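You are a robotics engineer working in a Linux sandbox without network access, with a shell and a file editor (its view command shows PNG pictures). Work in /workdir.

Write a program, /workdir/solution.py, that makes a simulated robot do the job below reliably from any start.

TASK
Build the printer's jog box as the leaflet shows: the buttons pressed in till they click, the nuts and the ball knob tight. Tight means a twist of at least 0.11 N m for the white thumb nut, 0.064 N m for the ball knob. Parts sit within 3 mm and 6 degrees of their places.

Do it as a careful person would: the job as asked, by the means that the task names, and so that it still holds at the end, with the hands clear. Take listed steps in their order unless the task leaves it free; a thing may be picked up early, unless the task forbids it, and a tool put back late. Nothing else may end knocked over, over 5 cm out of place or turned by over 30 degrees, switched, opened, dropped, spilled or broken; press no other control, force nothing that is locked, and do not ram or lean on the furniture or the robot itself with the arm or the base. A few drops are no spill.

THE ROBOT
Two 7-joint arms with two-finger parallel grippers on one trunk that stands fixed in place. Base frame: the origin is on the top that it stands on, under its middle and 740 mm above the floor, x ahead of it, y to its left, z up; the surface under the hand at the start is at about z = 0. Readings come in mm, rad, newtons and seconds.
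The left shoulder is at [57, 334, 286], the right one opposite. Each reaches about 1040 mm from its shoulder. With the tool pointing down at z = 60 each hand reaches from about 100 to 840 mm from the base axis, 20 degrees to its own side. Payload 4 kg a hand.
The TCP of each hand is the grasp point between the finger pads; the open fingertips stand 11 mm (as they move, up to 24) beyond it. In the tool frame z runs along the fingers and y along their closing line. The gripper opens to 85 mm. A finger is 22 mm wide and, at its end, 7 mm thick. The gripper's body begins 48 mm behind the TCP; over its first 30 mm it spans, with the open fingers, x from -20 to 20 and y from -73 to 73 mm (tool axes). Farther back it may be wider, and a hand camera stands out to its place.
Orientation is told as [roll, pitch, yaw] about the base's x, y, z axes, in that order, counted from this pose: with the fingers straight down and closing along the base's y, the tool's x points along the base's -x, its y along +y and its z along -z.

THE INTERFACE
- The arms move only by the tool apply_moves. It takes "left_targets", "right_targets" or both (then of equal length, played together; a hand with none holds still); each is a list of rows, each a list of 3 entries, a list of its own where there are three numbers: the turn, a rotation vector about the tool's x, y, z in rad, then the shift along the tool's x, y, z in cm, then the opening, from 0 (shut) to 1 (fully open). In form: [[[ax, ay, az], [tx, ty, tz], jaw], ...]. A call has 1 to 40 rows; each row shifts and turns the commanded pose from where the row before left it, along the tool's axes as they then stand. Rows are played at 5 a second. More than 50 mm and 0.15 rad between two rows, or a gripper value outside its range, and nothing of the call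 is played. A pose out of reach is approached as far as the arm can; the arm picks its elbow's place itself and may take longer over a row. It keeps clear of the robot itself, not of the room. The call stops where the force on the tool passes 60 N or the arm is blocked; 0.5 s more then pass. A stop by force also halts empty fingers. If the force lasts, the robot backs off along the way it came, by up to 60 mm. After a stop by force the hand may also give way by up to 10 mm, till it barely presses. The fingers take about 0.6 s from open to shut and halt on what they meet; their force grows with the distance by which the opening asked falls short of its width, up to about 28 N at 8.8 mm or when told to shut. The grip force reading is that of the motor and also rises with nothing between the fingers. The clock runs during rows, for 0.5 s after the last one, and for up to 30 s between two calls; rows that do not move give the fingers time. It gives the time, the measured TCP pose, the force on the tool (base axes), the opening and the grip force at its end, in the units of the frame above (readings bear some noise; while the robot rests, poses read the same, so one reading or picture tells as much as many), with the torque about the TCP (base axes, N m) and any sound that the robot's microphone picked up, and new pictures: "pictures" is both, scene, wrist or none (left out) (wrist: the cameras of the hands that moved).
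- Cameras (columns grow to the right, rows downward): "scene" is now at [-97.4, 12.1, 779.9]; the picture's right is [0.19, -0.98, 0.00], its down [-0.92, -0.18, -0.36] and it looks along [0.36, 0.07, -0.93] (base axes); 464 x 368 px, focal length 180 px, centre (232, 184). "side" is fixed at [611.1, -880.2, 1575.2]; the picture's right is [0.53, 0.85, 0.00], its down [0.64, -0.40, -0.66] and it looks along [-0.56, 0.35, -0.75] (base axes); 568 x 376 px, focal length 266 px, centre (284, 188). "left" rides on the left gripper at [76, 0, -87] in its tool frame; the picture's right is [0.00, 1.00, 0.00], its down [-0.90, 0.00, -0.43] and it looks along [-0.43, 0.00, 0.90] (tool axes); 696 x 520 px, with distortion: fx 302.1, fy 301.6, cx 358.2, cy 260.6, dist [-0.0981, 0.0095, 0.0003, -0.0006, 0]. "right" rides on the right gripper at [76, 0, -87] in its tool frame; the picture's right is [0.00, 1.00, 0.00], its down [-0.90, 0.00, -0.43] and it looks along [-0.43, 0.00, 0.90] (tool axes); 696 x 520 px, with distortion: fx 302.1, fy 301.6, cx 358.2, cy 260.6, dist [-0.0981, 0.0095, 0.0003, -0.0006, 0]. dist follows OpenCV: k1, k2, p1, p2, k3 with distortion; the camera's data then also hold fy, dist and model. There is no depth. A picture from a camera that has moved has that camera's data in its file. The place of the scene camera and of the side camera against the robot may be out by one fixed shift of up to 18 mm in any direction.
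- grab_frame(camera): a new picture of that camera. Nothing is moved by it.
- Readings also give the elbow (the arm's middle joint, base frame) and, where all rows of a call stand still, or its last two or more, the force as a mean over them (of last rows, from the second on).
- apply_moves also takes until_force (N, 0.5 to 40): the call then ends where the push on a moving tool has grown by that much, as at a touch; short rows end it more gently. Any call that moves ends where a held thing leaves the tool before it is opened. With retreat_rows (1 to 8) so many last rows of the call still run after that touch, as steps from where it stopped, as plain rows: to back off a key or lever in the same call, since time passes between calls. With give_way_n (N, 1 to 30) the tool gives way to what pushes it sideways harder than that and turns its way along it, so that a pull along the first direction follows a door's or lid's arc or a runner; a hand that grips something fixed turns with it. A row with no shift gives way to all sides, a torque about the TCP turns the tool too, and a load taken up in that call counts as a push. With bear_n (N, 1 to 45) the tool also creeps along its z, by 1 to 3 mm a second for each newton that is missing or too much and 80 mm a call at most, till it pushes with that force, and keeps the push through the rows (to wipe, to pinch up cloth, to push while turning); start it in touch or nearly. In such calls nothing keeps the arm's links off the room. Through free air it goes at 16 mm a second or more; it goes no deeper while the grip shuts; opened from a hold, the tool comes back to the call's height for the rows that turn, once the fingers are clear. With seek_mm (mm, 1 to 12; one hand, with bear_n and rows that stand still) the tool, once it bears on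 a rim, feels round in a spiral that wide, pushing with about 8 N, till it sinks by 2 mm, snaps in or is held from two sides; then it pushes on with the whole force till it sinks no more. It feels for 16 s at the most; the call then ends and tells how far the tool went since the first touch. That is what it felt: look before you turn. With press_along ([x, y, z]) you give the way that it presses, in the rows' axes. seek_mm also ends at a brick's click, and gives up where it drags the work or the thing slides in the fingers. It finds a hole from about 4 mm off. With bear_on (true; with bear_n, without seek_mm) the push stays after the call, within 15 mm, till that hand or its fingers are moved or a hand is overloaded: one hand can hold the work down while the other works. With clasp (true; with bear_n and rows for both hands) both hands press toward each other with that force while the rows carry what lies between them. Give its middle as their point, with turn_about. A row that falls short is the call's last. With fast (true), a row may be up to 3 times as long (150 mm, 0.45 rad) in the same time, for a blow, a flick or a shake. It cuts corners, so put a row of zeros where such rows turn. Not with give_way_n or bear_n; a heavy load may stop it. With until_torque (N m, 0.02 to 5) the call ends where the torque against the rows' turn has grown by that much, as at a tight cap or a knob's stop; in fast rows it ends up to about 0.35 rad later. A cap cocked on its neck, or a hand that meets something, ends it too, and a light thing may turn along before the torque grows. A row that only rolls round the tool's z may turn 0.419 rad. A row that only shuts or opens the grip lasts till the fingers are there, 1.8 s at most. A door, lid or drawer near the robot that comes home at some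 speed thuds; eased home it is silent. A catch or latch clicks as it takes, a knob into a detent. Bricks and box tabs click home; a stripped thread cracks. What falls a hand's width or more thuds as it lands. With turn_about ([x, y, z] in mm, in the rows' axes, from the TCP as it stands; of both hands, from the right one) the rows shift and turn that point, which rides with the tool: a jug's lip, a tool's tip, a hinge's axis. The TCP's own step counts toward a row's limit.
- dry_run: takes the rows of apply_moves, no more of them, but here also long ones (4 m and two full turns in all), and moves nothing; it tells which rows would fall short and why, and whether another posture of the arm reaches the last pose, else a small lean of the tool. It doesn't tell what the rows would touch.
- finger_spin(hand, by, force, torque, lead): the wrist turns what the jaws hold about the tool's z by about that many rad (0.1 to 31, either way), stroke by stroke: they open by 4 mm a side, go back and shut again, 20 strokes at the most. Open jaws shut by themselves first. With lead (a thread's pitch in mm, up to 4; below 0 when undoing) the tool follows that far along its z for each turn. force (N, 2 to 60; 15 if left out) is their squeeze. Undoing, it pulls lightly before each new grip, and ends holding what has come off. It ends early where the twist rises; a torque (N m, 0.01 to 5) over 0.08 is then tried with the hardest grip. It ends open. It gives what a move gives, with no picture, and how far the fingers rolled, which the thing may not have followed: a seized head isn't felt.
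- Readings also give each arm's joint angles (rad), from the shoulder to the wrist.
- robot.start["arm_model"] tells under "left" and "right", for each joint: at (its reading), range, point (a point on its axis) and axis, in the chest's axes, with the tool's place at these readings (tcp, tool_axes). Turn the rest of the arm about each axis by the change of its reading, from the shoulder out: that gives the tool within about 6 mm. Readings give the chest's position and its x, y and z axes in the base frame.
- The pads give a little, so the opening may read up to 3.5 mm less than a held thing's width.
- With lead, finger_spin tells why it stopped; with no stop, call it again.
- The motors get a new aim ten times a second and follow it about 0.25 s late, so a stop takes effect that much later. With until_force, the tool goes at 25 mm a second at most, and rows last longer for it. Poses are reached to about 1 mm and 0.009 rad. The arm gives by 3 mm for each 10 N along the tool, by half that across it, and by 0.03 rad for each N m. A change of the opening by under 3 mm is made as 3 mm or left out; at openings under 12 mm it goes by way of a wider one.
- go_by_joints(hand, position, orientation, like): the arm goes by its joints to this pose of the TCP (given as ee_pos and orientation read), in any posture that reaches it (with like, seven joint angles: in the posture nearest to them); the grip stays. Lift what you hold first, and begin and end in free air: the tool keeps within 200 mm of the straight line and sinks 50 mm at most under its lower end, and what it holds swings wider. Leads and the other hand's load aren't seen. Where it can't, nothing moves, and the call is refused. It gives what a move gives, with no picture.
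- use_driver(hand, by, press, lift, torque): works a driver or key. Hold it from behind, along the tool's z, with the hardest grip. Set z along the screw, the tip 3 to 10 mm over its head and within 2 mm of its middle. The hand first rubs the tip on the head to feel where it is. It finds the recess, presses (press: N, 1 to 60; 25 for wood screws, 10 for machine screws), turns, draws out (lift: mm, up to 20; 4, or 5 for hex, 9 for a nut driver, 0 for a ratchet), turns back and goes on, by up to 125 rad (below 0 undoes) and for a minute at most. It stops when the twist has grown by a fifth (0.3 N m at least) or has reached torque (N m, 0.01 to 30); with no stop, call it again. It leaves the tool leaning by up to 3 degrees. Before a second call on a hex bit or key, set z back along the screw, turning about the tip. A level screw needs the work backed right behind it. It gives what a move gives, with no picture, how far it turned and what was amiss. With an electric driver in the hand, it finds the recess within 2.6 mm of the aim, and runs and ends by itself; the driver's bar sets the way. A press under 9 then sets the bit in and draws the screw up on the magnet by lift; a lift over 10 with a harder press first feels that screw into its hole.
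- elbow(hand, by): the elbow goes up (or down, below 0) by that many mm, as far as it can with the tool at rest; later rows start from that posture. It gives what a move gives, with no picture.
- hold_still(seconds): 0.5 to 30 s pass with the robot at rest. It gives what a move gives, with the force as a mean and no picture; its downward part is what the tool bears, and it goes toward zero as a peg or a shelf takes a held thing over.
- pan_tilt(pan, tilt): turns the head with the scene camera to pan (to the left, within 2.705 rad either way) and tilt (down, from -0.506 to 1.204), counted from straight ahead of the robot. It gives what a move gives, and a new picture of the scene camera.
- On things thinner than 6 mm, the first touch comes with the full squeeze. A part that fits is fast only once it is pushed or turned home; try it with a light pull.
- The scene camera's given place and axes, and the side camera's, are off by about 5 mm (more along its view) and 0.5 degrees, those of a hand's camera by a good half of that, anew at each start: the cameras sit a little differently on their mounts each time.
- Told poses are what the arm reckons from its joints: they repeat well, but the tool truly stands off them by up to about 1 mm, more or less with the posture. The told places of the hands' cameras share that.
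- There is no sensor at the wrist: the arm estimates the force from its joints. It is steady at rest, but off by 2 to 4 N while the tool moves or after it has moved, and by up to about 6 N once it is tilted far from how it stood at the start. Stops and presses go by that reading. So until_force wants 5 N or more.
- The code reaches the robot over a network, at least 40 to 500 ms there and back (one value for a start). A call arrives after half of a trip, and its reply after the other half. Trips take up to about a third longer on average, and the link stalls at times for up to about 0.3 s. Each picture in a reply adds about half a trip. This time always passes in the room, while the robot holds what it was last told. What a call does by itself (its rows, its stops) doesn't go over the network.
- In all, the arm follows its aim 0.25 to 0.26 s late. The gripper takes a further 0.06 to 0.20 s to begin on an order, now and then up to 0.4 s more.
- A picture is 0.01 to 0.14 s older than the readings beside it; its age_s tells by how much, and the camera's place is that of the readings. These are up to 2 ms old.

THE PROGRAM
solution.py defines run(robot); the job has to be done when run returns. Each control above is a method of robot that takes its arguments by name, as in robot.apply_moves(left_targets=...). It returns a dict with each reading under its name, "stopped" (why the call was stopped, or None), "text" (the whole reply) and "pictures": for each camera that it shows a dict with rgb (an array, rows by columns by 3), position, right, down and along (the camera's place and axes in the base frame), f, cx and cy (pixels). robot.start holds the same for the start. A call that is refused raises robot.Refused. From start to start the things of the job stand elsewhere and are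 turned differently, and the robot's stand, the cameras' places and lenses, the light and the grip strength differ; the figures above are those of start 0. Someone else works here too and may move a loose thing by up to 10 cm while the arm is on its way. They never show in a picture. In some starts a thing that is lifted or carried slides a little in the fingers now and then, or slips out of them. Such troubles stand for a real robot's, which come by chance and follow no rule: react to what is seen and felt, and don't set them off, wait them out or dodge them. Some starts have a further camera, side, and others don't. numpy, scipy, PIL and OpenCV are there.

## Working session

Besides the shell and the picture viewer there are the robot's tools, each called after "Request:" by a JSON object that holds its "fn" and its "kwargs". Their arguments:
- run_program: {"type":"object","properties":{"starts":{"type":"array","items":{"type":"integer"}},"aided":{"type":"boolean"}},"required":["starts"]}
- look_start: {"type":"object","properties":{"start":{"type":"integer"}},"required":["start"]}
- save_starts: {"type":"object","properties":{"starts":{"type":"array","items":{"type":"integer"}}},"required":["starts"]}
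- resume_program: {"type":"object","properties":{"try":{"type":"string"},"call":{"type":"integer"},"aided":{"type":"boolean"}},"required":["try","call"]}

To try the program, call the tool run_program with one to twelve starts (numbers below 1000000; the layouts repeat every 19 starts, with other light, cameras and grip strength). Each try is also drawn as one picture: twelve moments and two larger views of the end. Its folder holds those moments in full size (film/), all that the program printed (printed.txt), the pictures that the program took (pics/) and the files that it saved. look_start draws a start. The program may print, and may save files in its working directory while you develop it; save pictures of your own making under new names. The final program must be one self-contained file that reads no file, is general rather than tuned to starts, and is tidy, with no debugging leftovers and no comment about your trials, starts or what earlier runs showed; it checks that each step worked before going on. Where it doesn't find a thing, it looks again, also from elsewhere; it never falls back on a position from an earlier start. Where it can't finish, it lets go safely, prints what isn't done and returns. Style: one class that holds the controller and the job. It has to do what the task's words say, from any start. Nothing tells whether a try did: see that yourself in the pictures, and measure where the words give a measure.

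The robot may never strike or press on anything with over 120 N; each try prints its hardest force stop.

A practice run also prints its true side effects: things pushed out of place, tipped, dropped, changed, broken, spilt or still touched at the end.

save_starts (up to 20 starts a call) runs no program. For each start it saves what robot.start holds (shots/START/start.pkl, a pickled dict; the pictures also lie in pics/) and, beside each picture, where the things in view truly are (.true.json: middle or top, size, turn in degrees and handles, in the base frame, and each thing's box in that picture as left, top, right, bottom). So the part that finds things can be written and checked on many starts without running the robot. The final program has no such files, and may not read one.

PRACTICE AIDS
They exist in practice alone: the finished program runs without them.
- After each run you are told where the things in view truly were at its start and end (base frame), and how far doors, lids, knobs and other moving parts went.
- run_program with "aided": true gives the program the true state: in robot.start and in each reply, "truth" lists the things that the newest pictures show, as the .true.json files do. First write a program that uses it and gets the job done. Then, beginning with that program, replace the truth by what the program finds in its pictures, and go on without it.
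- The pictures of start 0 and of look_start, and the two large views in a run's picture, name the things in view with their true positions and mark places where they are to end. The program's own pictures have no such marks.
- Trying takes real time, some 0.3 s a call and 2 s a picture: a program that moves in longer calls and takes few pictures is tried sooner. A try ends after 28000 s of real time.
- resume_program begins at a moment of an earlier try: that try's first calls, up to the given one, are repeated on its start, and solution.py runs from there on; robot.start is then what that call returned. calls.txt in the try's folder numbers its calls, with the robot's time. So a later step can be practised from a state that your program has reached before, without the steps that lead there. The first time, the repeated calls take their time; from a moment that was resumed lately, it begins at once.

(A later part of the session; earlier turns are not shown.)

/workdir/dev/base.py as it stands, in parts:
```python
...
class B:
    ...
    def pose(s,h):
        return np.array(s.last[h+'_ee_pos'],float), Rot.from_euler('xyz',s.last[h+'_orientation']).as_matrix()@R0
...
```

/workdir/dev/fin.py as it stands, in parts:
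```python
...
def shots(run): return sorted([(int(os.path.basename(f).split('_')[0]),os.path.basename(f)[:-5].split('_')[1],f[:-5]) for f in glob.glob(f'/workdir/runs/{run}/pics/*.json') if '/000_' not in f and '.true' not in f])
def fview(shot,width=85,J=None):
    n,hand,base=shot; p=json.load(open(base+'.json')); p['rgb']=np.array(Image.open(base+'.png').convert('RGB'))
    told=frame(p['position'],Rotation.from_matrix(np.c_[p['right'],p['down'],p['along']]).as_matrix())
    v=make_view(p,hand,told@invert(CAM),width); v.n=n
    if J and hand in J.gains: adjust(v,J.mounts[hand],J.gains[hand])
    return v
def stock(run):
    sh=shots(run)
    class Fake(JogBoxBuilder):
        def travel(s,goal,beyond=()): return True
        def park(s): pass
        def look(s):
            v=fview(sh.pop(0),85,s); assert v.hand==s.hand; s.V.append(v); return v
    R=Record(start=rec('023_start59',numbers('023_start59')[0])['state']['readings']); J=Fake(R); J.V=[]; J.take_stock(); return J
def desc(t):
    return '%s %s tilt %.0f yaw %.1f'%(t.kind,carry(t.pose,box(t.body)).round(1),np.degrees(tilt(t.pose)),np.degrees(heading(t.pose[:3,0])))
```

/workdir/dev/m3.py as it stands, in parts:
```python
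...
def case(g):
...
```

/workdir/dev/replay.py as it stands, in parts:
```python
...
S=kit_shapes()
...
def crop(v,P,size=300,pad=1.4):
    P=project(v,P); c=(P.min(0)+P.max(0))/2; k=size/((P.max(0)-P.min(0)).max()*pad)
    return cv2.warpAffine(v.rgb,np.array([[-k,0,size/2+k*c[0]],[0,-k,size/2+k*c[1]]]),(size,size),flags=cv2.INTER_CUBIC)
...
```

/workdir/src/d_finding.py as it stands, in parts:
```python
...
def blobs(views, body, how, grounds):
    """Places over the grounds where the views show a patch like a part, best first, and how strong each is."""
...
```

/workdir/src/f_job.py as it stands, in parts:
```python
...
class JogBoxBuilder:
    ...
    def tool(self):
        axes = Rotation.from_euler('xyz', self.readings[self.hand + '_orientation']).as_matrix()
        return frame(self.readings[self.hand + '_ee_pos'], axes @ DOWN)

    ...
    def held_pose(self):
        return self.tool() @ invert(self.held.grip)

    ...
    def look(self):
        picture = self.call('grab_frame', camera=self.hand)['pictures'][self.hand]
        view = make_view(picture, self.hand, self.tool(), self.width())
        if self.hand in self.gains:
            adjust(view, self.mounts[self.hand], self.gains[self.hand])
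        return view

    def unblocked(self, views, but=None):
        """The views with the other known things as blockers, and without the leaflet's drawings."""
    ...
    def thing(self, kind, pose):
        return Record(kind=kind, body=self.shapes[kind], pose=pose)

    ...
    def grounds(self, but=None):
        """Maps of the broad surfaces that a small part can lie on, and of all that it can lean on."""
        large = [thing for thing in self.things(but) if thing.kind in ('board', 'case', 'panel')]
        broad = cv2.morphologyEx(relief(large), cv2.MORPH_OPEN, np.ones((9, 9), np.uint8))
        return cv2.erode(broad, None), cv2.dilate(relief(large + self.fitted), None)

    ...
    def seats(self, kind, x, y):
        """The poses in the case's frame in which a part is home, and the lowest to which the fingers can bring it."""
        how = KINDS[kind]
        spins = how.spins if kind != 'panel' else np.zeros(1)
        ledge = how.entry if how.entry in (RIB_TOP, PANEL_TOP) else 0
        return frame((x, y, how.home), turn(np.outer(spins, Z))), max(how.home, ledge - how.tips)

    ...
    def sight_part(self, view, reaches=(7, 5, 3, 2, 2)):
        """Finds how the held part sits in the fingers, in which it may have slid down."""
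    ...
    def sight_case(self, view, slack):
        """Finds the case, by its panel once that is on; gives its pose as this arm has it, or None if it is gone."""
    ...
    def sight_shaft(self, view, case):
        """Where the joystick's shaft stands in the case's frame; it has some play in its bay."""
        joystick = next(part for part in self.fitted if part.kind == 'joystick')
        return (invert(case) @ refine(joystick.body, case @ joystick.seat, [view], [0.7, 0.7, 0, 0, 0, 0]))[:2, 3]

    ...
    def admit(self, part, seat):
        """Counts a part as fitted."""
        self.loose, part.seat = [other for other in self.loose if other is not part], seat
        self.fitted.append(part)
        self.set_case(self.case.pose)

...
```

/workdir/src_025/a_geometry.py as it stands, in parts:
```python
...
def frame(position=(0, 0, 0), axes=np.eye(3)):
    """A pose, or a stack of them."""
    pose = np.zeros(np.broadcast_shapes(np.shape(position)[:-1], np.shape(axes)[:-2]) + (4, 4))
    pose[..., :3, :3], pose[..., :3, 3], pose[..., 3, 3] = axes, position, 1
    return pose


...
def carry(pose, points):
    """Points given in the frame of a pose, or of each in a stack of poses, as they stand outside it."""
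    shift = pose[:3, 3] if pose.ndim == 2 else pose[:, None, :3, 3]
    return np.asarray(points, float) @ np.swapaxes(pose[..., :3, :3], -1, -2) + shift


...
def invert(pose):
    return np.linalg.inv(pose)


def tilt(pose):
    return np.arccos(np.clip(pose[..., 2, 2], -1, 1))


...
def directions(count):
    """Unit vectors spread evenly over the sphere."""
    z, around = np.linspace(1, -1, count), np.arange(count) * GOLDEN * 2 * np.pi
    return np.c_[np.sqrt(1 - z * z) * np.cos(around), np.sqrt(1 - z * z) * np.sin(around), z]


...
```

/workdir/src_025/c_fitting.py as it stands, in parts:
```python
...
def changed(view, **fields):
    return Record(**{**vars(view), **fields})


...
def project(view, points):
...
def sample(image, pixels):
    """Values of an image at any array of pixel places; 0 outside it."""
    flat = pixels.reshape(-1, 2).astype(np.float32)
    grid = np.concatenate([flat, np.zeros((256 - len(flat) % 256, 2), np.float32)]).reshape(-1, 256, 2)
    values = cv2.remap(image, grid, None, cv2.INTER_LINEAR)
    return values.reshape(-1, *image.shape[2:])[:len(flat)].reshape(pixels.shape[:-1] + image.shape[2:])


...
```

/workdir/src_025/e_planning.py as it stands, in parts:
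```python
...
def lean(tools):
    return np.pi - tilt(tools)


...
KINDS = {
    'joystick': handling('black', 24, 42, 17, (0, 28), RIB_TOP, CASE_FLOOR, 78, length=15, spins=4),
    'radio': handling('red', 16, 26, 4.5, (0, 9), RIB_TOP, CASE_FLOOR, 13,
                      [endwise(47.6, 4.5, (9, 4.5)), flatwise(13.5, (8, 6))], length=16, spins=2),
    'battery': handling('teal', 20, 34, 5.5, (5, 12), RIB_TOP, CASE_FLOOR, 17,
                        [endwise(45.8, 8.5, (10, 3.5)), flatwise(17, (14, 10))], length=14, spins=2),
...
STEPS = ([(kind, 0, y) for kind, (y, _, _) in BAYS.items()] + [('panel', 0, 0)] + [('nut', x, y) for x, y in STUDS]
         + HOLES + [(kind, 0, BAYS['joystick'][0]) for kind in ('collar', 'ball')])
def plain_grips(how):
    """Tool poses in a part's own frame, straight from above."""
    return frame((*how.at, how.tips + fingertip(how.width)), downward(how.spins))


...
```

Request:
{"fn": "run_program", "kwargs": {"starts": [117,118,119,120,121]}}

```text
start 117: the program ran to its end; ended at 1755 s after 763 calls; force stops 0; side effects: none; picture: runs/027_start117/film.png
truly, at the start (base frame, mm): joystick unit middle [196.0, 180.0, 47.0], turned 3.0 degrees; battery block middle [171.0, 267.0, 12.0], turned -160.0 degrees; radio module middle [257.0, 377.0, 12.0], turned 88.0 degrees; button panel middle [407.0, 250.0, 33.0], turned -90.0 degrees; dust collar middle [480.0, -391.0, 6.0], turned -84.0 degrees; white thumb nut middle [483.0, -195.0, 15.0], turned 11.0 degrees; white thumb nut middle [499.0, 46.0, 12.0], turned 91.0 degrees; ball knob middle [501.0, -272.0, 15.0], turned -119.0 degrees; white push button middle [290.0, -204.0, 22.0], turned 167.0 degrees; green push button middle [133.0,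 -229.0, 14.0], turned 93.0 degrees; yellow push button middle [361.0, -204.0, 22.0], turned -147.0 degrees; black push button middle [286.0, -358.0, 22.0], turned 29.0 degrees; black push button middle [204.0, -210.0, 22.0], turned 179.0 degrees; stop button middle [103.0, -144.0, 20.0], turned 49.0 degrees; jog box leaflet middle [624.0, -12.0, 133.0], turned -91.0 degrees; jog box case middle [340.0, 0.0, 36.0], turned -90.0 degrees
truly, at the end (base frame, mm): joystick unit middle [341.0, 59.0, 51.0], turned -92.0 degrees; battery block middle [341.0, -9.0, 21.0], turned 90.0 degrees; button panel middle [341.0, -1.0, 66.0], turned -91.0 degrees; white thumb nut middle [391.0, -97.0, 66.0], turned -40.0 degrees; ball knob middle [341.0, 59.0, 99.0], turned 113.0 degrees; white push button middle [307.0, 0.0, 55.0], turned 163.0 degrees; green push button middle [306.0, -41.0, 55.0], turned -170.0 degrees; yellow push button middle [306.0, -82.0, 55.0], turned -88.0 degrees; black push button middle [354.0, -83.0, 55.0], turned -16.0 degrees; black push button middle [354.0, -42.0, 55.0], turned 161.0 degrees; stop button middle [355.0, 1.0, 61.0], turned 162.0 degrees; yellow cloth middle [310.0, -631.0, 21.0], its own corners [[252.0, -695.0, 1.0], [227.0, -628.0, 1.0], [382.0, -640.0, 1.0], [358.0, -745.0, 2.0]], 24% lying open; purple filament reel middle [625.0, -712.0, 99.0], turned -40.0 degrees; printed cone middle [660.0, 580.0, 35.0], turned -90.0 degrees; yellow filament reel middle [630.0, -720.0, 33.0], turned -90.0 degrees; trial print middle [680.0, 500.0, 45.0], turned -76.0 degrees

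start 118: the program ran to its end; ended at 2044 s after 953 calls; force stops 0; side effects: none; picture: runs/027_start118/film.png
truly, at the start (base frame, mm): joystick unit middle [269.0, 245.0, 47.0], turned 149.0 degrees; radio module middle [175.0, 311.0, 11.0], turned -164.0 degrees; button panel middle [407.0, 250.0, 33.0], turned -90.0 degrees; dust collar middle [478.0, -314.0, 14.0], turned 159.0 degrees; white thumb nut middle [442.0, -1.0, 15.0], turned -105.0 degrees; white thumb nut middle [484.0, -78.0, 15.0], turned -47.0 degrees; ball knob middle [415.0, -257.0, 23.0], turned 26.0 degrees; white push button middle [215.0, -134.0, 22.0], turned -91.0 degrees; green push button middle [279.0, -222.0, 22.0], turned -145.0 degrees; yellow push button middle [267.0, -369.0, 22.0], turned 36.0 degrees; black push button middle [197.0, -364.0, 22.0], turned 4.0 degrees; stop button middle [286.0, -427.0, 20.0], turned 63.0 degrees; jog box leaflet middle [618.0, 40.0, 133.0], turned -91.0 degrees; jog box case middle [340.0, 0.0, 36.0], turned -90.0 degrees; jog box parts board middle [340.0, 0.0, 10.0], turned -90.0 degrees
truly, at the end (base frame, mm): joystick unit middle [343.0, 61.0, 51.0], turned 179.0 degrees; button panel middle [343.0, 1.0, 66.0], turned -91.0 degrees; dust collar middle [343.0, 61.0, 65.0], turned -146.0 degrees; white thumb nut middle [392.0, -96.0, 66.0], turned 104.0 degrees; white thumb nut middle [293.0, 98.0, 66.0], turned -164.0 degrees; ball knob middle [504.0, 27.0, 17.0], turned 20.0 degrees; white push button middle [309.0, 2.0, 55.0], turned -72.0 degrees; green push button middle [308.0, -39.0, 55.0], turned -103.0 degrees; yellow push button middle [307.0, -80.0, 55.0], turned 100.0 degrees; black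 push button middle [356.0, -40.0, 55.0], turned 92.0 degrees; black push button middle [355.0, -81.0, 55.0], turned -34.0 degrees; stop button middle [357.0, 3.0, 61.0], turned 112.0 degrees; yellow cloth middle [310.0, -631.0, 21.0], its own corners [[252.0, -695.0, 1.0], [227.0, -628.0, 1.0], [382.0, -640.0, 1.0], [358.0, -745.0, 2.0]], 24% lying open; purple filament reel middle [625.0, -712.0, 99.0], turned -40.0 degrees; yellow filament reel middle [630.0, -720.0, 33.0], turned -90.0 degrees; trial print middle [680.0, 500.0, 45.0], turned -76.0 degrees
ball: it has come off its thread
ball: it is not in its seat
ball: the part is nowhere to be seen
ball: the part is nowhere to be seen
ball: the part is nowhere to be seen
ball: the part is nowhere to be seen
ball: the part is nowhere to be seen
ball: the part is nowhere to be seen
Stopped, as the ball could not be fitted. Not fitted: ball

start 119: the program ran to its end; ended at 1745 s after 761 calls; force stops 0; side effects: none; picture: runs/027_start119/film.png
truly, at the start (base frame, mm): joystick unit middle [164.0, 101.0, 43.0], turned 121.0 degrees; battery block middle [175.0, 188.0, 13.0], turned -52.0 degrees; radio module middle [217.0, 270.0, 15.0], turned -156.0 degrees; button panel middle [407.0, 200.0, 33.0], turned -90.0 degrees; dust collar middle [374.0, -289.0, 14.0], turned 23.0 degrees; white thumb nut middle [380.0, -240.0, 15.0], turned 6.0 degrees; white thumb nut middle [456.0, -28.0, 15.0], turned 45.0 degrees; ball knob middle [571.0, -327.0, 15.0], turned -23.0 degrees; white push button middle [225.0, -381.0, 22.0], turned 127.0 degrees; green push button middle [215.0, -202.0, 22.0], turned -45.0 degrees; yellow push button middle [331.0, -401.0, 22.0], turned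 140.0 degrees; black push button middle [244.0, -283.0, 22.0], turned 162.0 degrees; black push button middle [118.0, -191.0, 14.0], turned 104.0 degrees; stop button middle [317.0, -207.0, 28.0], turned 178.0 degrees; jog box leaflet middle [620.0, -47.0, 133.0], turned -88.0 degrees; jog box case middle [340.0, -50.0, 36.0], turned -90.0 degrees
truly, at the end (base frame, mm): joystick unit middle [340.0, 10.0, 51.0], turned 88.0 degrees; radio module middle [339.0, -114.0, 19.0], turned 90.0 degrees; button panel middle [340.0, -49.0, 66.0], turned -90.0 degrees; dust collar middle [340.0, 10.0, 65.0], turned -7.0 degrees; white thumb nut middle [289.0, 47.0, 66.0], turned -130.0 degrees; white thumb nut middle [390.0, -146.0, 66.0], turned -108.0 degrees; ball knob middle [340.0, 10.0, 99.0], turned -124.0 degrees; white push button middle [306.0, -49.0, 55.0], turned -116.0 degrees; green push button middle [305.0, -90.0, 55.0], turned 92.0 degrees; yellow push button middle [305.0, -131.0, 55.0], turned 170.0 degrees; black push button middle [353.0, -90.0, 55.0], turned 138.0 degrees; black push button middle [353.0, -131.0, 55.0], turned 169.0 degrees; stop button middle [354.0, -47.0, 61.0], turned -156.0 degrees; yellow cloth middle [310.0, -681.0, 21.0], its own corners [[252.0, -745.0, 1.0], [227.0, -678.0, 1.0], [382.0, -690.0, 1.0], [358.0, -795.0, 2.0]], 24% lying open; purple filament reel middle [625.0, -762.0, 99.0], turned -40.0 degrees; teal filament reel middle [630.0, 695.0, 33.0], turned -70.0 degrees

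start 120: the program ran to its end; ended at 2067 s after 829 calls; force stops 0; side effects: none; picture: runs/027_start120/film.png
truly, at the start (base frame, mm): battery block middle [222.0, 231.0, 17.0], turned 25.0 degrees; radio module middle [201.0, 299.0, 15.0], turned -146.0 degrees; button panel middle [407.0, 250.0, 33.0], turned -90.0 degrees; dust collar middle [494.0, -335.0, 11.0], turned 157.0 degrees; white thumb nut middle [455.0, -115.0, 15.0], turned 3.0 degrees; white thumb nut middle [453.0, -188.0, 15.0], turned 27.0 degrees; ball knob middle [389.0, -279.0, 23.0], turned -98.0 degrees; yellow push button middle [278.0, -328.0, 22.0], turned -121.0 degrees; black push button middle [306.0, -261.0, 22.0], turned -15.0 degrees; black push button middle [368.0, -198.0, 22.0], turned 33.0 degrees; stop button middle [208.0, -141.0, 28.0], turned 171.0 degrees; jog box leaflet middle [612.0, 53.0, 133.0], turned -93.0 degrees; jog box case middle [340.0, 0.0, 36.0], turned -90.0 degrees; jog box parts board middle [340.0, 0.0, 10.0], turned -90.0 degrees
truly, at the end (base frame, mm): joystick unit middle [339.0, 60.0, 51.0], turned -2.0 degrees; battery block middle [339.0, -8.0, 21.0], turned -90.0 degrees; button panel middle [339.0, 0.0, 66.0], turned -90.0 degrees; white thumb nut middle [389.0, -96.0, 66.0], turned -168.0 degrees; white push button middle [305.0, 0.0, 55.0], turned -146.0 degrees; green push button middle [305.0, -41.0, 55.0], turned -124.0 degrees; yellow push button middle [305.0, -82.0, 55.0], turned 121.0 degrees; black push button middle [353.0, -82.0, 55.0], turned 86.0 degrees; black push button middle [353.0, -41.0, 55.0], turned 55.0 degrees; stop button middle [353.0, 2.0, 61.0], turned 124.0 degrees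; yellow cloth middle [310.0, -631.0, 21.0], its own corners [[252.0, -695.0, 1.0], [227.0, -628.0, 1.0], [382.0, -640.0, 1.0], [358.0, -745.0, 2.0]], 24% lying open; purple filament reel middle [625.0, -712.0, 99.0], turned -40.0 degrees; printed cone middle [660.0, 580.0, 35.0], turned -90.0 degrees; yellow filament reel middle [630.0, -720.0, 33.0], turned -90.0 degrees; trial print middle [680.0, 500.0, 45.0], turned -76.0 degrees; teal filament reel middle [630.0, 745.0, 33.0], turned -70.0 degrees
radio: the part slipped out of the fingers

start 121: the program ran to its end; ended at 1883 s after 858 calls; force stops 0; side effects: none; picture: runs/027_start121/film.png
truly, at the start (base frame, mm): joystick unit middle [202.0, 329.0, 47.0], turned -165.0 degrees; battery block middle [40.0, 244.0, 9.0], turned -17.0 degrees; radio module middle [218.0, 459.0, 7.0], turned -177.0 degrees; button panel middle [357.0, 300.0, 33.0], turned -90.0 degrees; dust collar middle [443.0, -252.0, 11.0], turned 101.0 degrees; white thumb nut middle [432.0, -154.0, 15.0], turned 9.0 degrees; white thumb nut middle [446.0, 163.0, 12.0], turned -82.0 degrees; ball knob middle [345.0, -298.0, 23.0], turned 33.0 degrees; white push button middle [298.0, -101.0, 22.0], turned -28.0 degrees; green push button middle [158.0, -338.0, 13.0], turned 5.0 degrees; yellow push button middle [251.0, -332.0, 14.0], turned -70.0 degrees; black push button middle [57.0, -242.0, 14.0], turned 165.0 degrees; black push button middle [174.0, -214.0, 22.0], turned 0.0 degrees; stop button middle [164.0, -119.0, 28.0], turned -100.0 degrees; jog box leaflet middle [573.0, 23.0, 133.0], turned -89.0 degrees; jog box case middle [290.0, 50.0, 36.0], turned -90.0 degrees
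truly, at the end (base frame, mm): joystick unit middle [288.0, 110.0, 51.0], turned 179.0 degrees; battery block middle [289.0, 42.0, 21.0], turned -90.0 degrees; button panel middle [288.0, 50.0, 66.0], turned -90.0 degrees; white thumb nut middle [237.0, 146.0, 66.0], turned -165.0 degrees; white thumb nut middle [339.0, -46.0, 66.0], turned 10.0 degrees; ball knob middle [288.0, 110.0, 99.0], turned -52.0 degrees; white push button middle [254.0, 50.0, 55.0], turned -11.0 degrees; green push button middle [254.0, 9.0, 55.0], turned 153.0 degrees; yellow push button middle [254.0, -32.0, 55.0], turned -35.0 degrees; black push button middle [302.0, -32.0, 55.0], turned 145.0 degrees; black push button middle [302.0, 9.0, 55.0], turned 24.0 degrees; stop button middle [302.0, 52.0, 61.0], turned -120.0 degrees; yellow cloth middle [259.0, -581.0, 21.0], its own corners [[202.0, -645.0, 1.0], [177.0, -578.0, 1.0], [332.0, -590.0, 1.0], [308.0, -695.0, 2.0]], 24% lying open; purple filament reel middle [575.0, -662.0, 99.0], turned -40.0 degrees; yellow filament reel middle [580.0, -670.0, 33.0], turned -90.0 degrees; trial print middle [630.0, 550.0, 45.0], turned -76.0 degrees
nut: the part slipped out of the fingers
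```

```bash
cd /workdir; cat runs/027_start118/printed.txt; grep -n finger_spin runs/027_start118/calls.txt; n=$(grep finger_spin runs/027_start118/calls.txt | tail -1 | cut -d' ' -f1); awk -v n=$n '$1>n-50 && $1<n+45 {printf "%s:%s:%s ", $1,$2,substr($4,1,3)}' runs/027_start118/calls.txt; echo; ls runs/027_start118/pics | grep png | sort -n | tail -80 | tr '\n' ' '; cat dev/f6.py
```

```text
ball: it has come off its thread
ball: it is not in its seat
ball: the part is nowhere to be seen
ball: the part is nowhere to be seen
ball: the part is nowhere to be seen
ball: the part is nowhere to be seen
ball: the part is nowhere to be seen
ball: the part is nowhere to be seen
Stopped, as the ball could not be fitted. Not fitted: ball
269:269 613.2 s finger_spin
276:276 689.4 s finger_spin
279:279 713.9 s finger_spin
322:322 848.8 s finger_spin
326:326 921.1 s finger_spin
333:333 949.4 s finger_spin
745:745 1693.5 s finger_spin
696:1586.0:gra 697:1587.3:app 698:1588.8:app 699:1590.4:app 700:1590.7:gra 701:1592.0:app 702:1593.0:app 703:1594.1:app 704:1595.1:app 705:1596.2:app 706:1598.2:app 707:1599.8:app 708:1600.1:gra 709:1601.4:app 710:1602.4:app 711:1603.4:app 712:1604.4:app 713:1605.4:app 714:1607.9:app 715:1609.1:app 716:1610.7:app 717:1612.1:app 718:1613.1:app 719:1616.0:app 720:1617.7:app 721:1618.8:dry 722:1622.6:app 723:1622.9:gra 724:1623.6:dry 725:1627.0:app 726:1627.3:gra 727:1629.7:app 728:1630.2:dry 729:1633.8:app 730:1634.2:gra 731:1636.1:app 732:1637.1:app 733:1638.5:app 734:1639.8:app 735:1641.6:app 736:1642.3:dry 737:1647.3:app 738:1647.6:gra 739:1649.7:app 740:1650.8:app 741:1652.6:app 742:1652.9:gra 743:1654.2:app 744:1656.3:app 745:1693.5:fin 746:1694.8:app 747:1696.2:app 748:1697.0:dry 749:1699.8:app 750:1700.2:gra 751:1701.5:app 752:1703.4:app 753:1704.5:app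 754:1707.7:app 755:1709.3:app 756:1710.5:app 757:1711.5:app 758:1712.5:dry 759:1715.5:app 760:1715.8:gra 761:1716.5:dry 762:1720.0:app 763:1720.3:gra 764:1721.7:dry 765:1724.3:app 766:1724.6:gra 767:1725.3:dry 768:1728.0:app 769:1728.3:gra 770:1729.1:dry 771:1734.3:app 772:1734.7:gra 773:1736.0:dry 774:1739.5:app 775:1739.8:gra 776:1740.5:dry 777:1743.5:app 778:1743.9:gra 779:1744.6:dry 780:1750.0:app 781:1750.4:gra 782:1751.1:dry 783:1754.4:app 784:1754.7:gra 785:1755.4:dry 786:1759.3:app 787:1759.6:gra 788:1760.3:dry 789:1764.0:app 
668_right.png 683_right.png 686_right.png 690_right.png 701_right.png 705_right.png 717_right.png 720_right.png 725_right.png 732_right.png 736_right.png 744_right.png 750_right.png 754_right.png 762_right.png 777_right.png 780_right.png 785_right.png 793_right.png 797_right.png 805_right.png 815_right.png 819_right.png 822_right.png 825_right.png 828_right.png 831_right.png 834_right.png 837_right.png 840_right.png 843_right.png 846_right.png 851_left.png 854_left.png 857_left.png 860_left.png 863_left.png 866_left.png 869_left.png 873_left.png 876_left.png 879_left.png 882_left.png 887_right.png 890_right.png 893_right.png 896_right.png 899_right.png 902_right.png 905_right.png 908_right.png 911_right.png 914_right.png 917_right.png 922_left.png 925_left.png 928_left.png 932_left.png 935_left.png 938_left.png 941_left.png 944_left.png 947_left.png 950_left.png 953_left.png 958_right.png 961_right.png 964_right.png 967_right.png 970_right.png 973_right.png 976_right.png 979_right.png 982_right.png 985_right.png 988_right.png 994_left.png 997_left.png 1000_left.png 1003_left.png from fin import *
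run=sys.argv[1]; sh={s[0]:s for s in shots(run)}; ims=[]
for a in sys.argv[2:]:
    n,*p=a.split(':'); v=fview(sh[int(n)])
    P=np.array([float(x) for x in p[0].split(',')]) if p else carry(v.tool,[0,0,24])
    im=crop(v,P+directions(30)*(28 if p else 25),300,1.0); cv2.putText(im,n,(4,18),0,0.6,(255,0,255),2); ims.append(im)
while len(ims)%4: ims.append(0*ims[0])
Image.fromarray(np.concatenate([np.concatenate(ims[i:i+4],1) for i in range(0,len(ims),4)])).save('/tmp/a.png')
```

View /workdir/runs/027_start118/film.png

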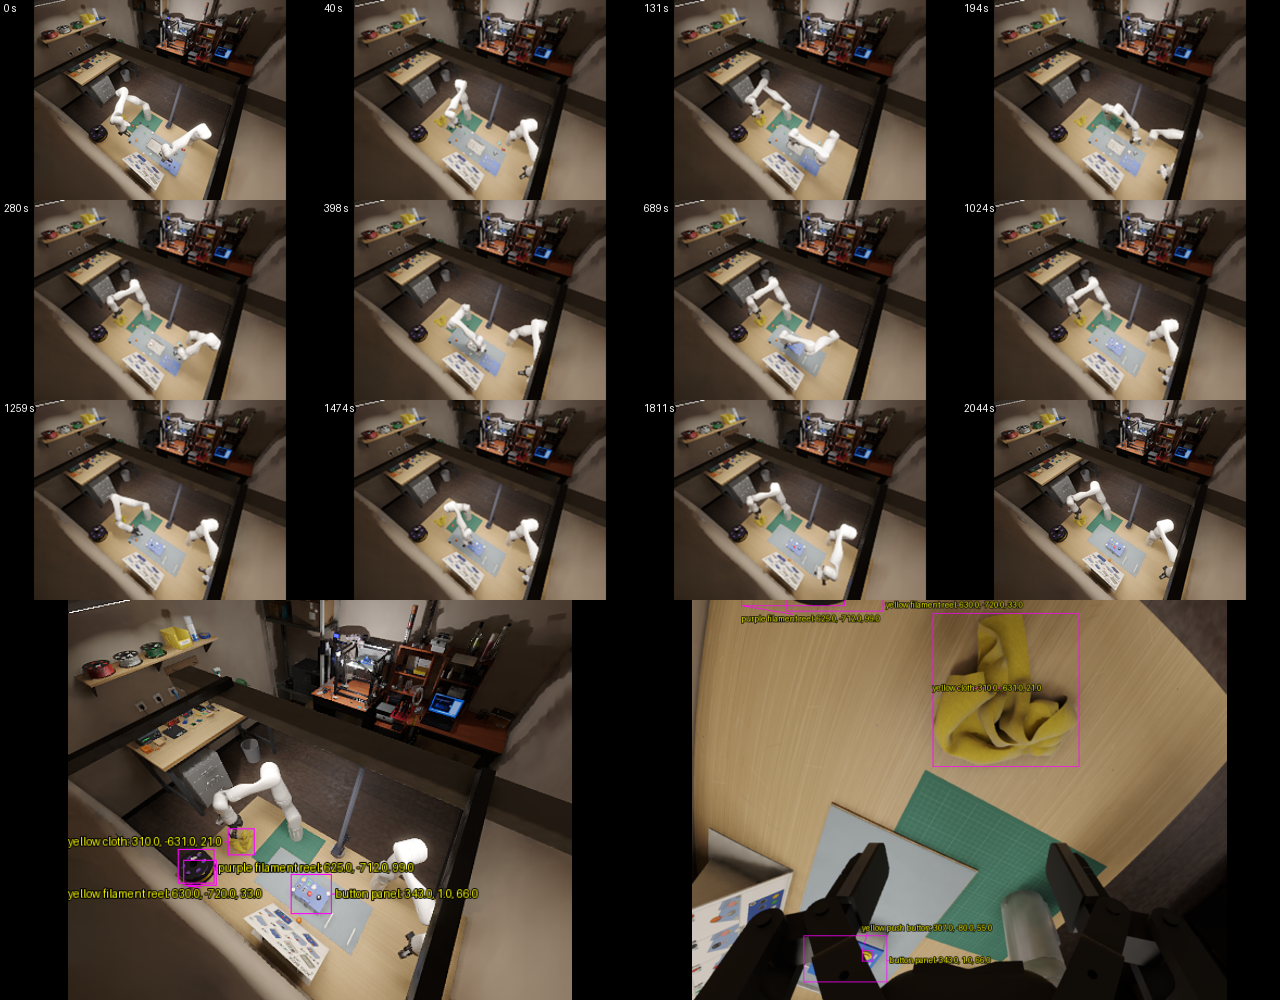

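```bash
cd /workdir/dev; rm -f /tmp/a.png; cat > f14.py <<'E'
from fin import *
run='027_start118'; sh={s[0]:s for s in shots(run)}; ims=[]
for n in (777,780,785,793,797):
    v=fview(sh[n]); print(n,v.tool[:3,3].round(1),np.degrees(lean(v.tool)).round(1))
    im=crop(v,carry(v.tool,[0,0,24])+directions(30)*38,400,1.0); cv2.putText(im,str(n),(4,18),0,0.6,(255,0,255),2); ims.append(im)
for run2 in ('027_start117','027_start119','027_start121'):
    S2=shots(run2); import re
    C=[l.split() for l in open(f'/workdir/runs/{run2}/calls.txt')]; fs=[int(c[0]) for c in C if c[-1]=='finger_spin']; first=[f for f,g in zip(fs[1:],fs) if f-g>100][-1]
    k=sum(c[-1]=='grab_frame' for c in C if int(c[0])<first); v=fview(S2[k-1]); print(run2,S2[k-1][0],v.tool[:3,3].round(1))
    im=crop(v,carry(v.tool,[0,0,24])+directions(30)*38,400,1.0); cv2.putText(im,run2,(4,18),0,0.6,(255,0,255),2); ims.append(im)
for n in (805,815,819,822):
    v=fview(sh[n]); im=cv2.resize(v.rgb[::-1,::-1],(400,400)); cv2.putText(im,str(n),(4,18),0,0.6,(255,0,255),2); ims.append(im)
Image.fromarray(np.concatenate([np.concatenate(ims[i:i+4],1) for i in range(0,len(ims),4)])).save('/tmp/a.png')
E
timeout 100 python f14.py
```

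```text
777 [ 386.7 -156.8  103.7] 0.2
780 [ 404.7 -286.9   87.2] 22.6
785 [ 416.7 -258.    72.1] 0.1
793 [312.4  70.6 134.1] 0.3
797 [345.3  61.7 124.9] 0.2
027_start117 767 [342.3  59.6 124. ]
027_start119 775 [340.1  12.  124.3]
027_start121 848 [299.4 108.2 123.5]
```

View /tmp/a.png

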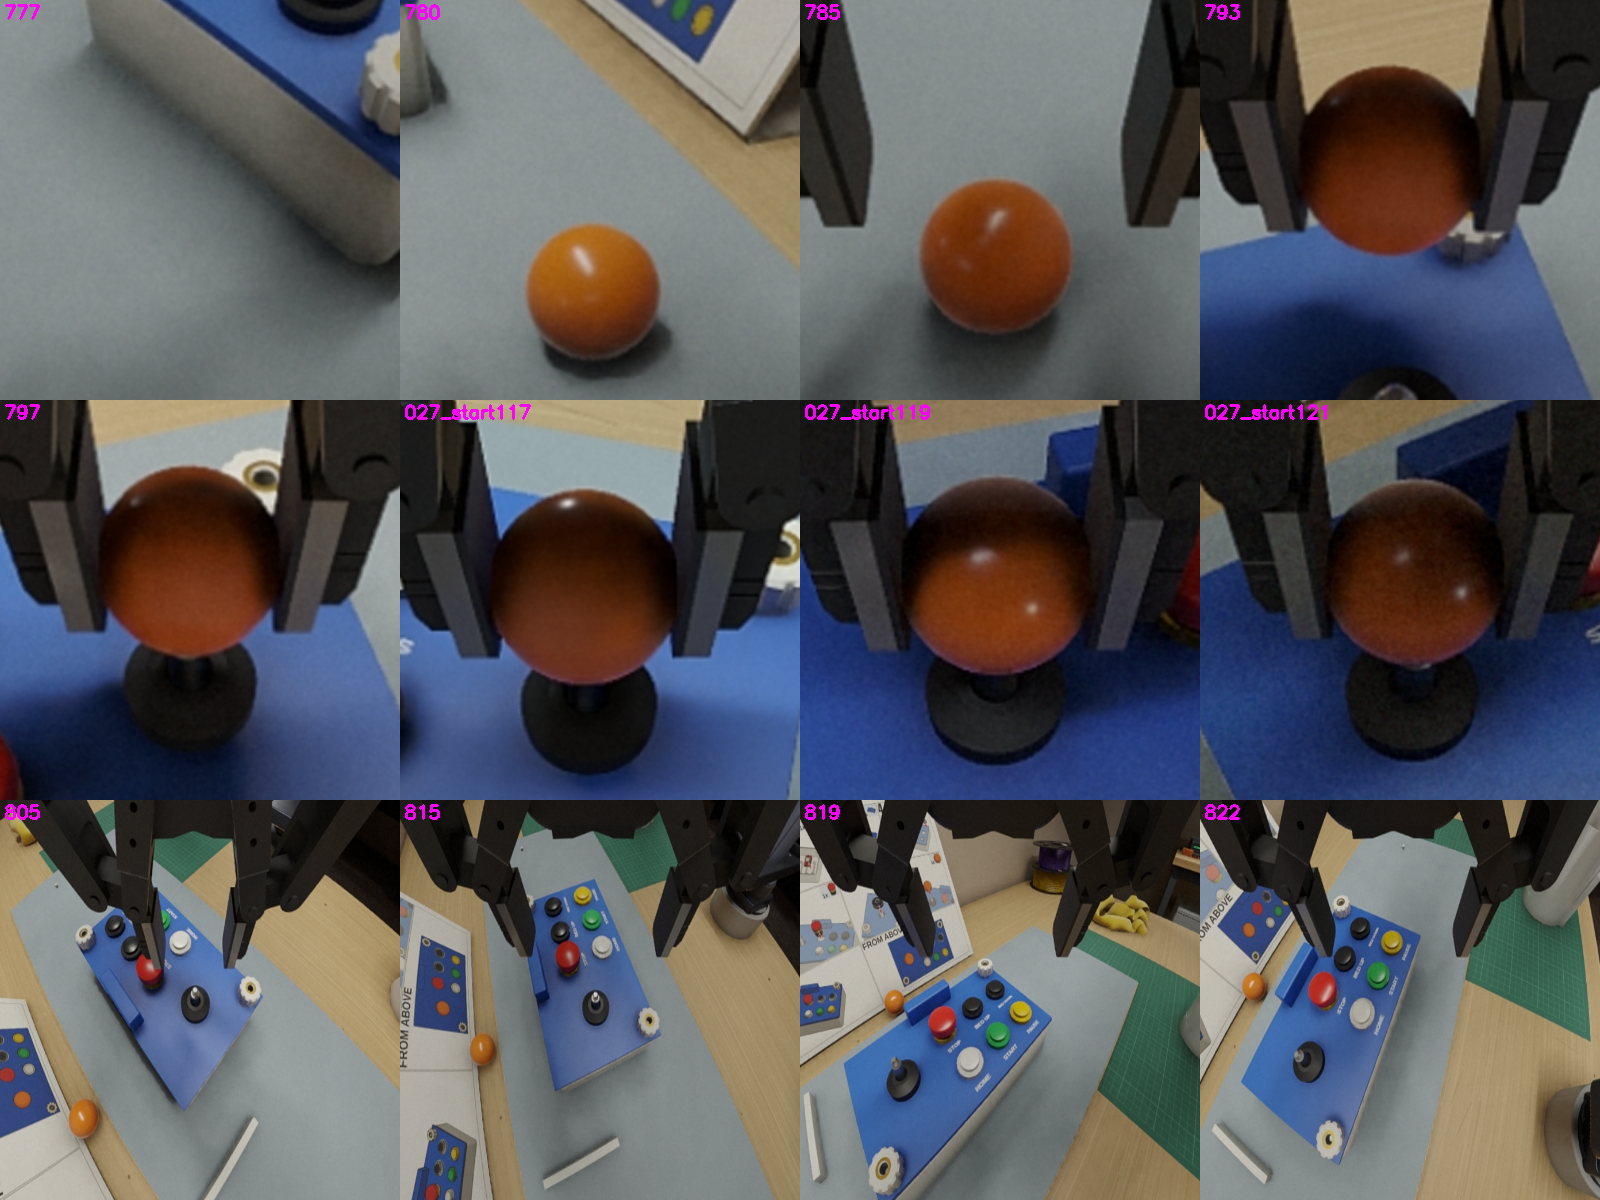

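```bash
cd /workdir/dev; grep -n "leaflet" ../src/b_parts.py; grep -n "def hide" -A16 ../src/c_fitting.py; grep -n "'ball'\|joystick" ../src/b_parts.py; cat > f15.py <<'E'
from fin import *
run='027_start118'; sh={s[0]:s for s in shots(run)}
J=stock(run); print(desc(J.leaflet),J.leaflet.pose[:3,3],J.board.pose[:3,3])
for k,x,y in STEPS[:-1]:
    p=next((t for t in J.loose if t.kind==k),None) or J.thing(k,frame()); J.admit(p,J.seats(k,x,y)[0][0])
ball=J.thing('ball',frame()); J.loose=[]
pickle.dump((J.mounts,J.gains,J.leaflet.pose,J.board.pose,J.case.pose),open('/tmp/s118.pkl','wb'))
for n in (793,797,805,815,822):
    v=fview(sh[n],33 if n<800 else 44 if n<810 else 85,J); J.loose=[]
    if n<800:
        J.held=ball; J.loose=[ball]; ball.grip=plain_grips(KINDS['ball'])[0]; J.tool=lambda:v.tool; J.sight_part(v); print(n,'ball',J.held_pose()[:3,3].round(2),'in hand',invert(ball.grip)[:3,3].round(2),'tilt',tilt(J.held_pose()))
    else: J.held=None
    c=J.sight_case(v,5); s=J.sight_shaft(v,c); print(n,'case',c[:3,3].round(2),'shaft',s.round(2),carry(c,(*s,90)).round(2))
J.held=None; J.loose=[]
V=[fview(sh[n],85,J) for n in sorted(sh) if 828<=n<=860]
U=J.unblocked(V); b=S['ball']; g=J.grounds(); pl,st=blobs(U,b,KINDS['ball'],g); print(pl[:5].round(),st[:5].round(2))
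P=np.array([504,27,17.]); ims=[]
for v in U:
    if sample(np.ones_like(v.clear),project(v,P[None])).min()>0.5:
        print(v.n,sample(v.clear,project(v,P+15*np.array([X,Y,-X,-Y]))).round(1)); w=changed(v,rgb=(v.rgb*(0.4+0.6*v.clear[...,None])).astype(np.uint8)); ims.append(crop(w,P+directions(30)*40,250,1.0))
while len(ims)%4: ims.append(0*ims[0])
Image.fromarray(np.concatenate([np.concatenate(ims[i:i+4],1) for i in range(0,len(ims),4)])).save('/tmp/a.png')
E
rm -f /tmp/a.png; time timeout 150 python f15.py
```

```text
89:def leaflet_shape():
102:    shapes = {'board': board_shape(), 'leaflet': leaflet_shape(), 'clutter': clutter_shape(),
77:def hide(view, solids, pose, margin):
78-    """Takes what these solids cover out of the part of the picture that is used."""
79-    for solid in solids:
80-        corners = carry(pose, solid.corners)
81-        corners = corners[(corners - view.pose[:3, 3]) @ view.pose[:3, 2] > 0]
82-        if len(corners) > 2:
83-            outline = cv2.convexHull(np.round(project(view, corners)).astype(np.int32))
84-            cv2.fillConvexPoly(view.clear, outline, 0)
85-            cv2.polylines(view.clear, [outline], True, 0, 2 * margin)
86-
87-
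88-def project(view, points):
89-    local = (points - view.pose[:3, 3]) @ view.pose[:3, :3]
90-    depth = np.maximum(local[..., 2], np.hypot(local[..., 0], local[..., 1]) / 2.2 + 1e-6)
91-    x, y = local[..., 0] / depth, local[..., 1] / depth
92-    k1, k2, p1, p2, k3 = view.dist
93-    r = x * x + y * y
8:BAYS = {'radio': (-64, 24, 13), 'battery': (-8, 23, 17), 'joystick': (60, 21, 21)}
33:    holes = [(x, y, 12.3) for _, x, y in HOLES] + [(x, y, 3.3) for x, y in STUDS] + [(0, BAYS['joystick'][0], 10)]
38:def joystick_shape():
103:              'case': shape(case_solids(), spots=1200), 'panel': panel_shape(), 'joystick': joystick_shape(),
104:              'battery': battery_shape(), 'radio': radio_shape(), 'nut': nut_shape(), 'ball': ball_shape(),
leaflet [614.1  45.8 132.5] tilt 0 yaw -1.5 [5.21639699e+02 4.82035268e+01 1.59444243e-07] [ 3.40023359e+02 -7.54584188e-01 -1.67196428e-08]
793 ball [311.31  70.45 105.11] in hand [-0.87  0.32 29.02] tilt 0.005609640814568429
793 case [343.49   0.79   8.31] shaft [ 0.08 60.12] [345.12  60.88  98.31]
797 ball [344.24  61.72  95.89] in hand [-1.02  0.35 29.02] tilt 0.0033222714970260678
797 case [343.24   0.76   8.45] shaft [1.000e-02 5.999e+01] [344.88  60.72  98.45]
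805 case [343.19   0.81   7.92] shaft [-3.e-02  6.e+01] [344.78  60.79  97.92]
815 case [343.26   0.81   7.93] shaft [-3.000e-02  6.007e+01] [344.85  60.86  97.93]
822 case [343.59   0.85   8.12] shaft [-0.12 59.73] [345.12  60.56  98.12]
[[ 501.   24.   18.]
 [ 378. -555.   18.]
 [ 324. -603.   18.]
 [ 663.  471.   18.]
 [ 324. -540.   18.]] [0.35 0.18 0.17 0.15 0.09]
831 [0. 0. 0. 0.]
837 [0. 1. 1. 1.]
846 [0. 0. 0. 0.]
851 [0. 1. 1. 1.]
854 [0. 0. 0. 0.]
860 [0. 1. 0. 1.]
real	0m47.540s
user	0m47.392s
sys	0m2.134s
```

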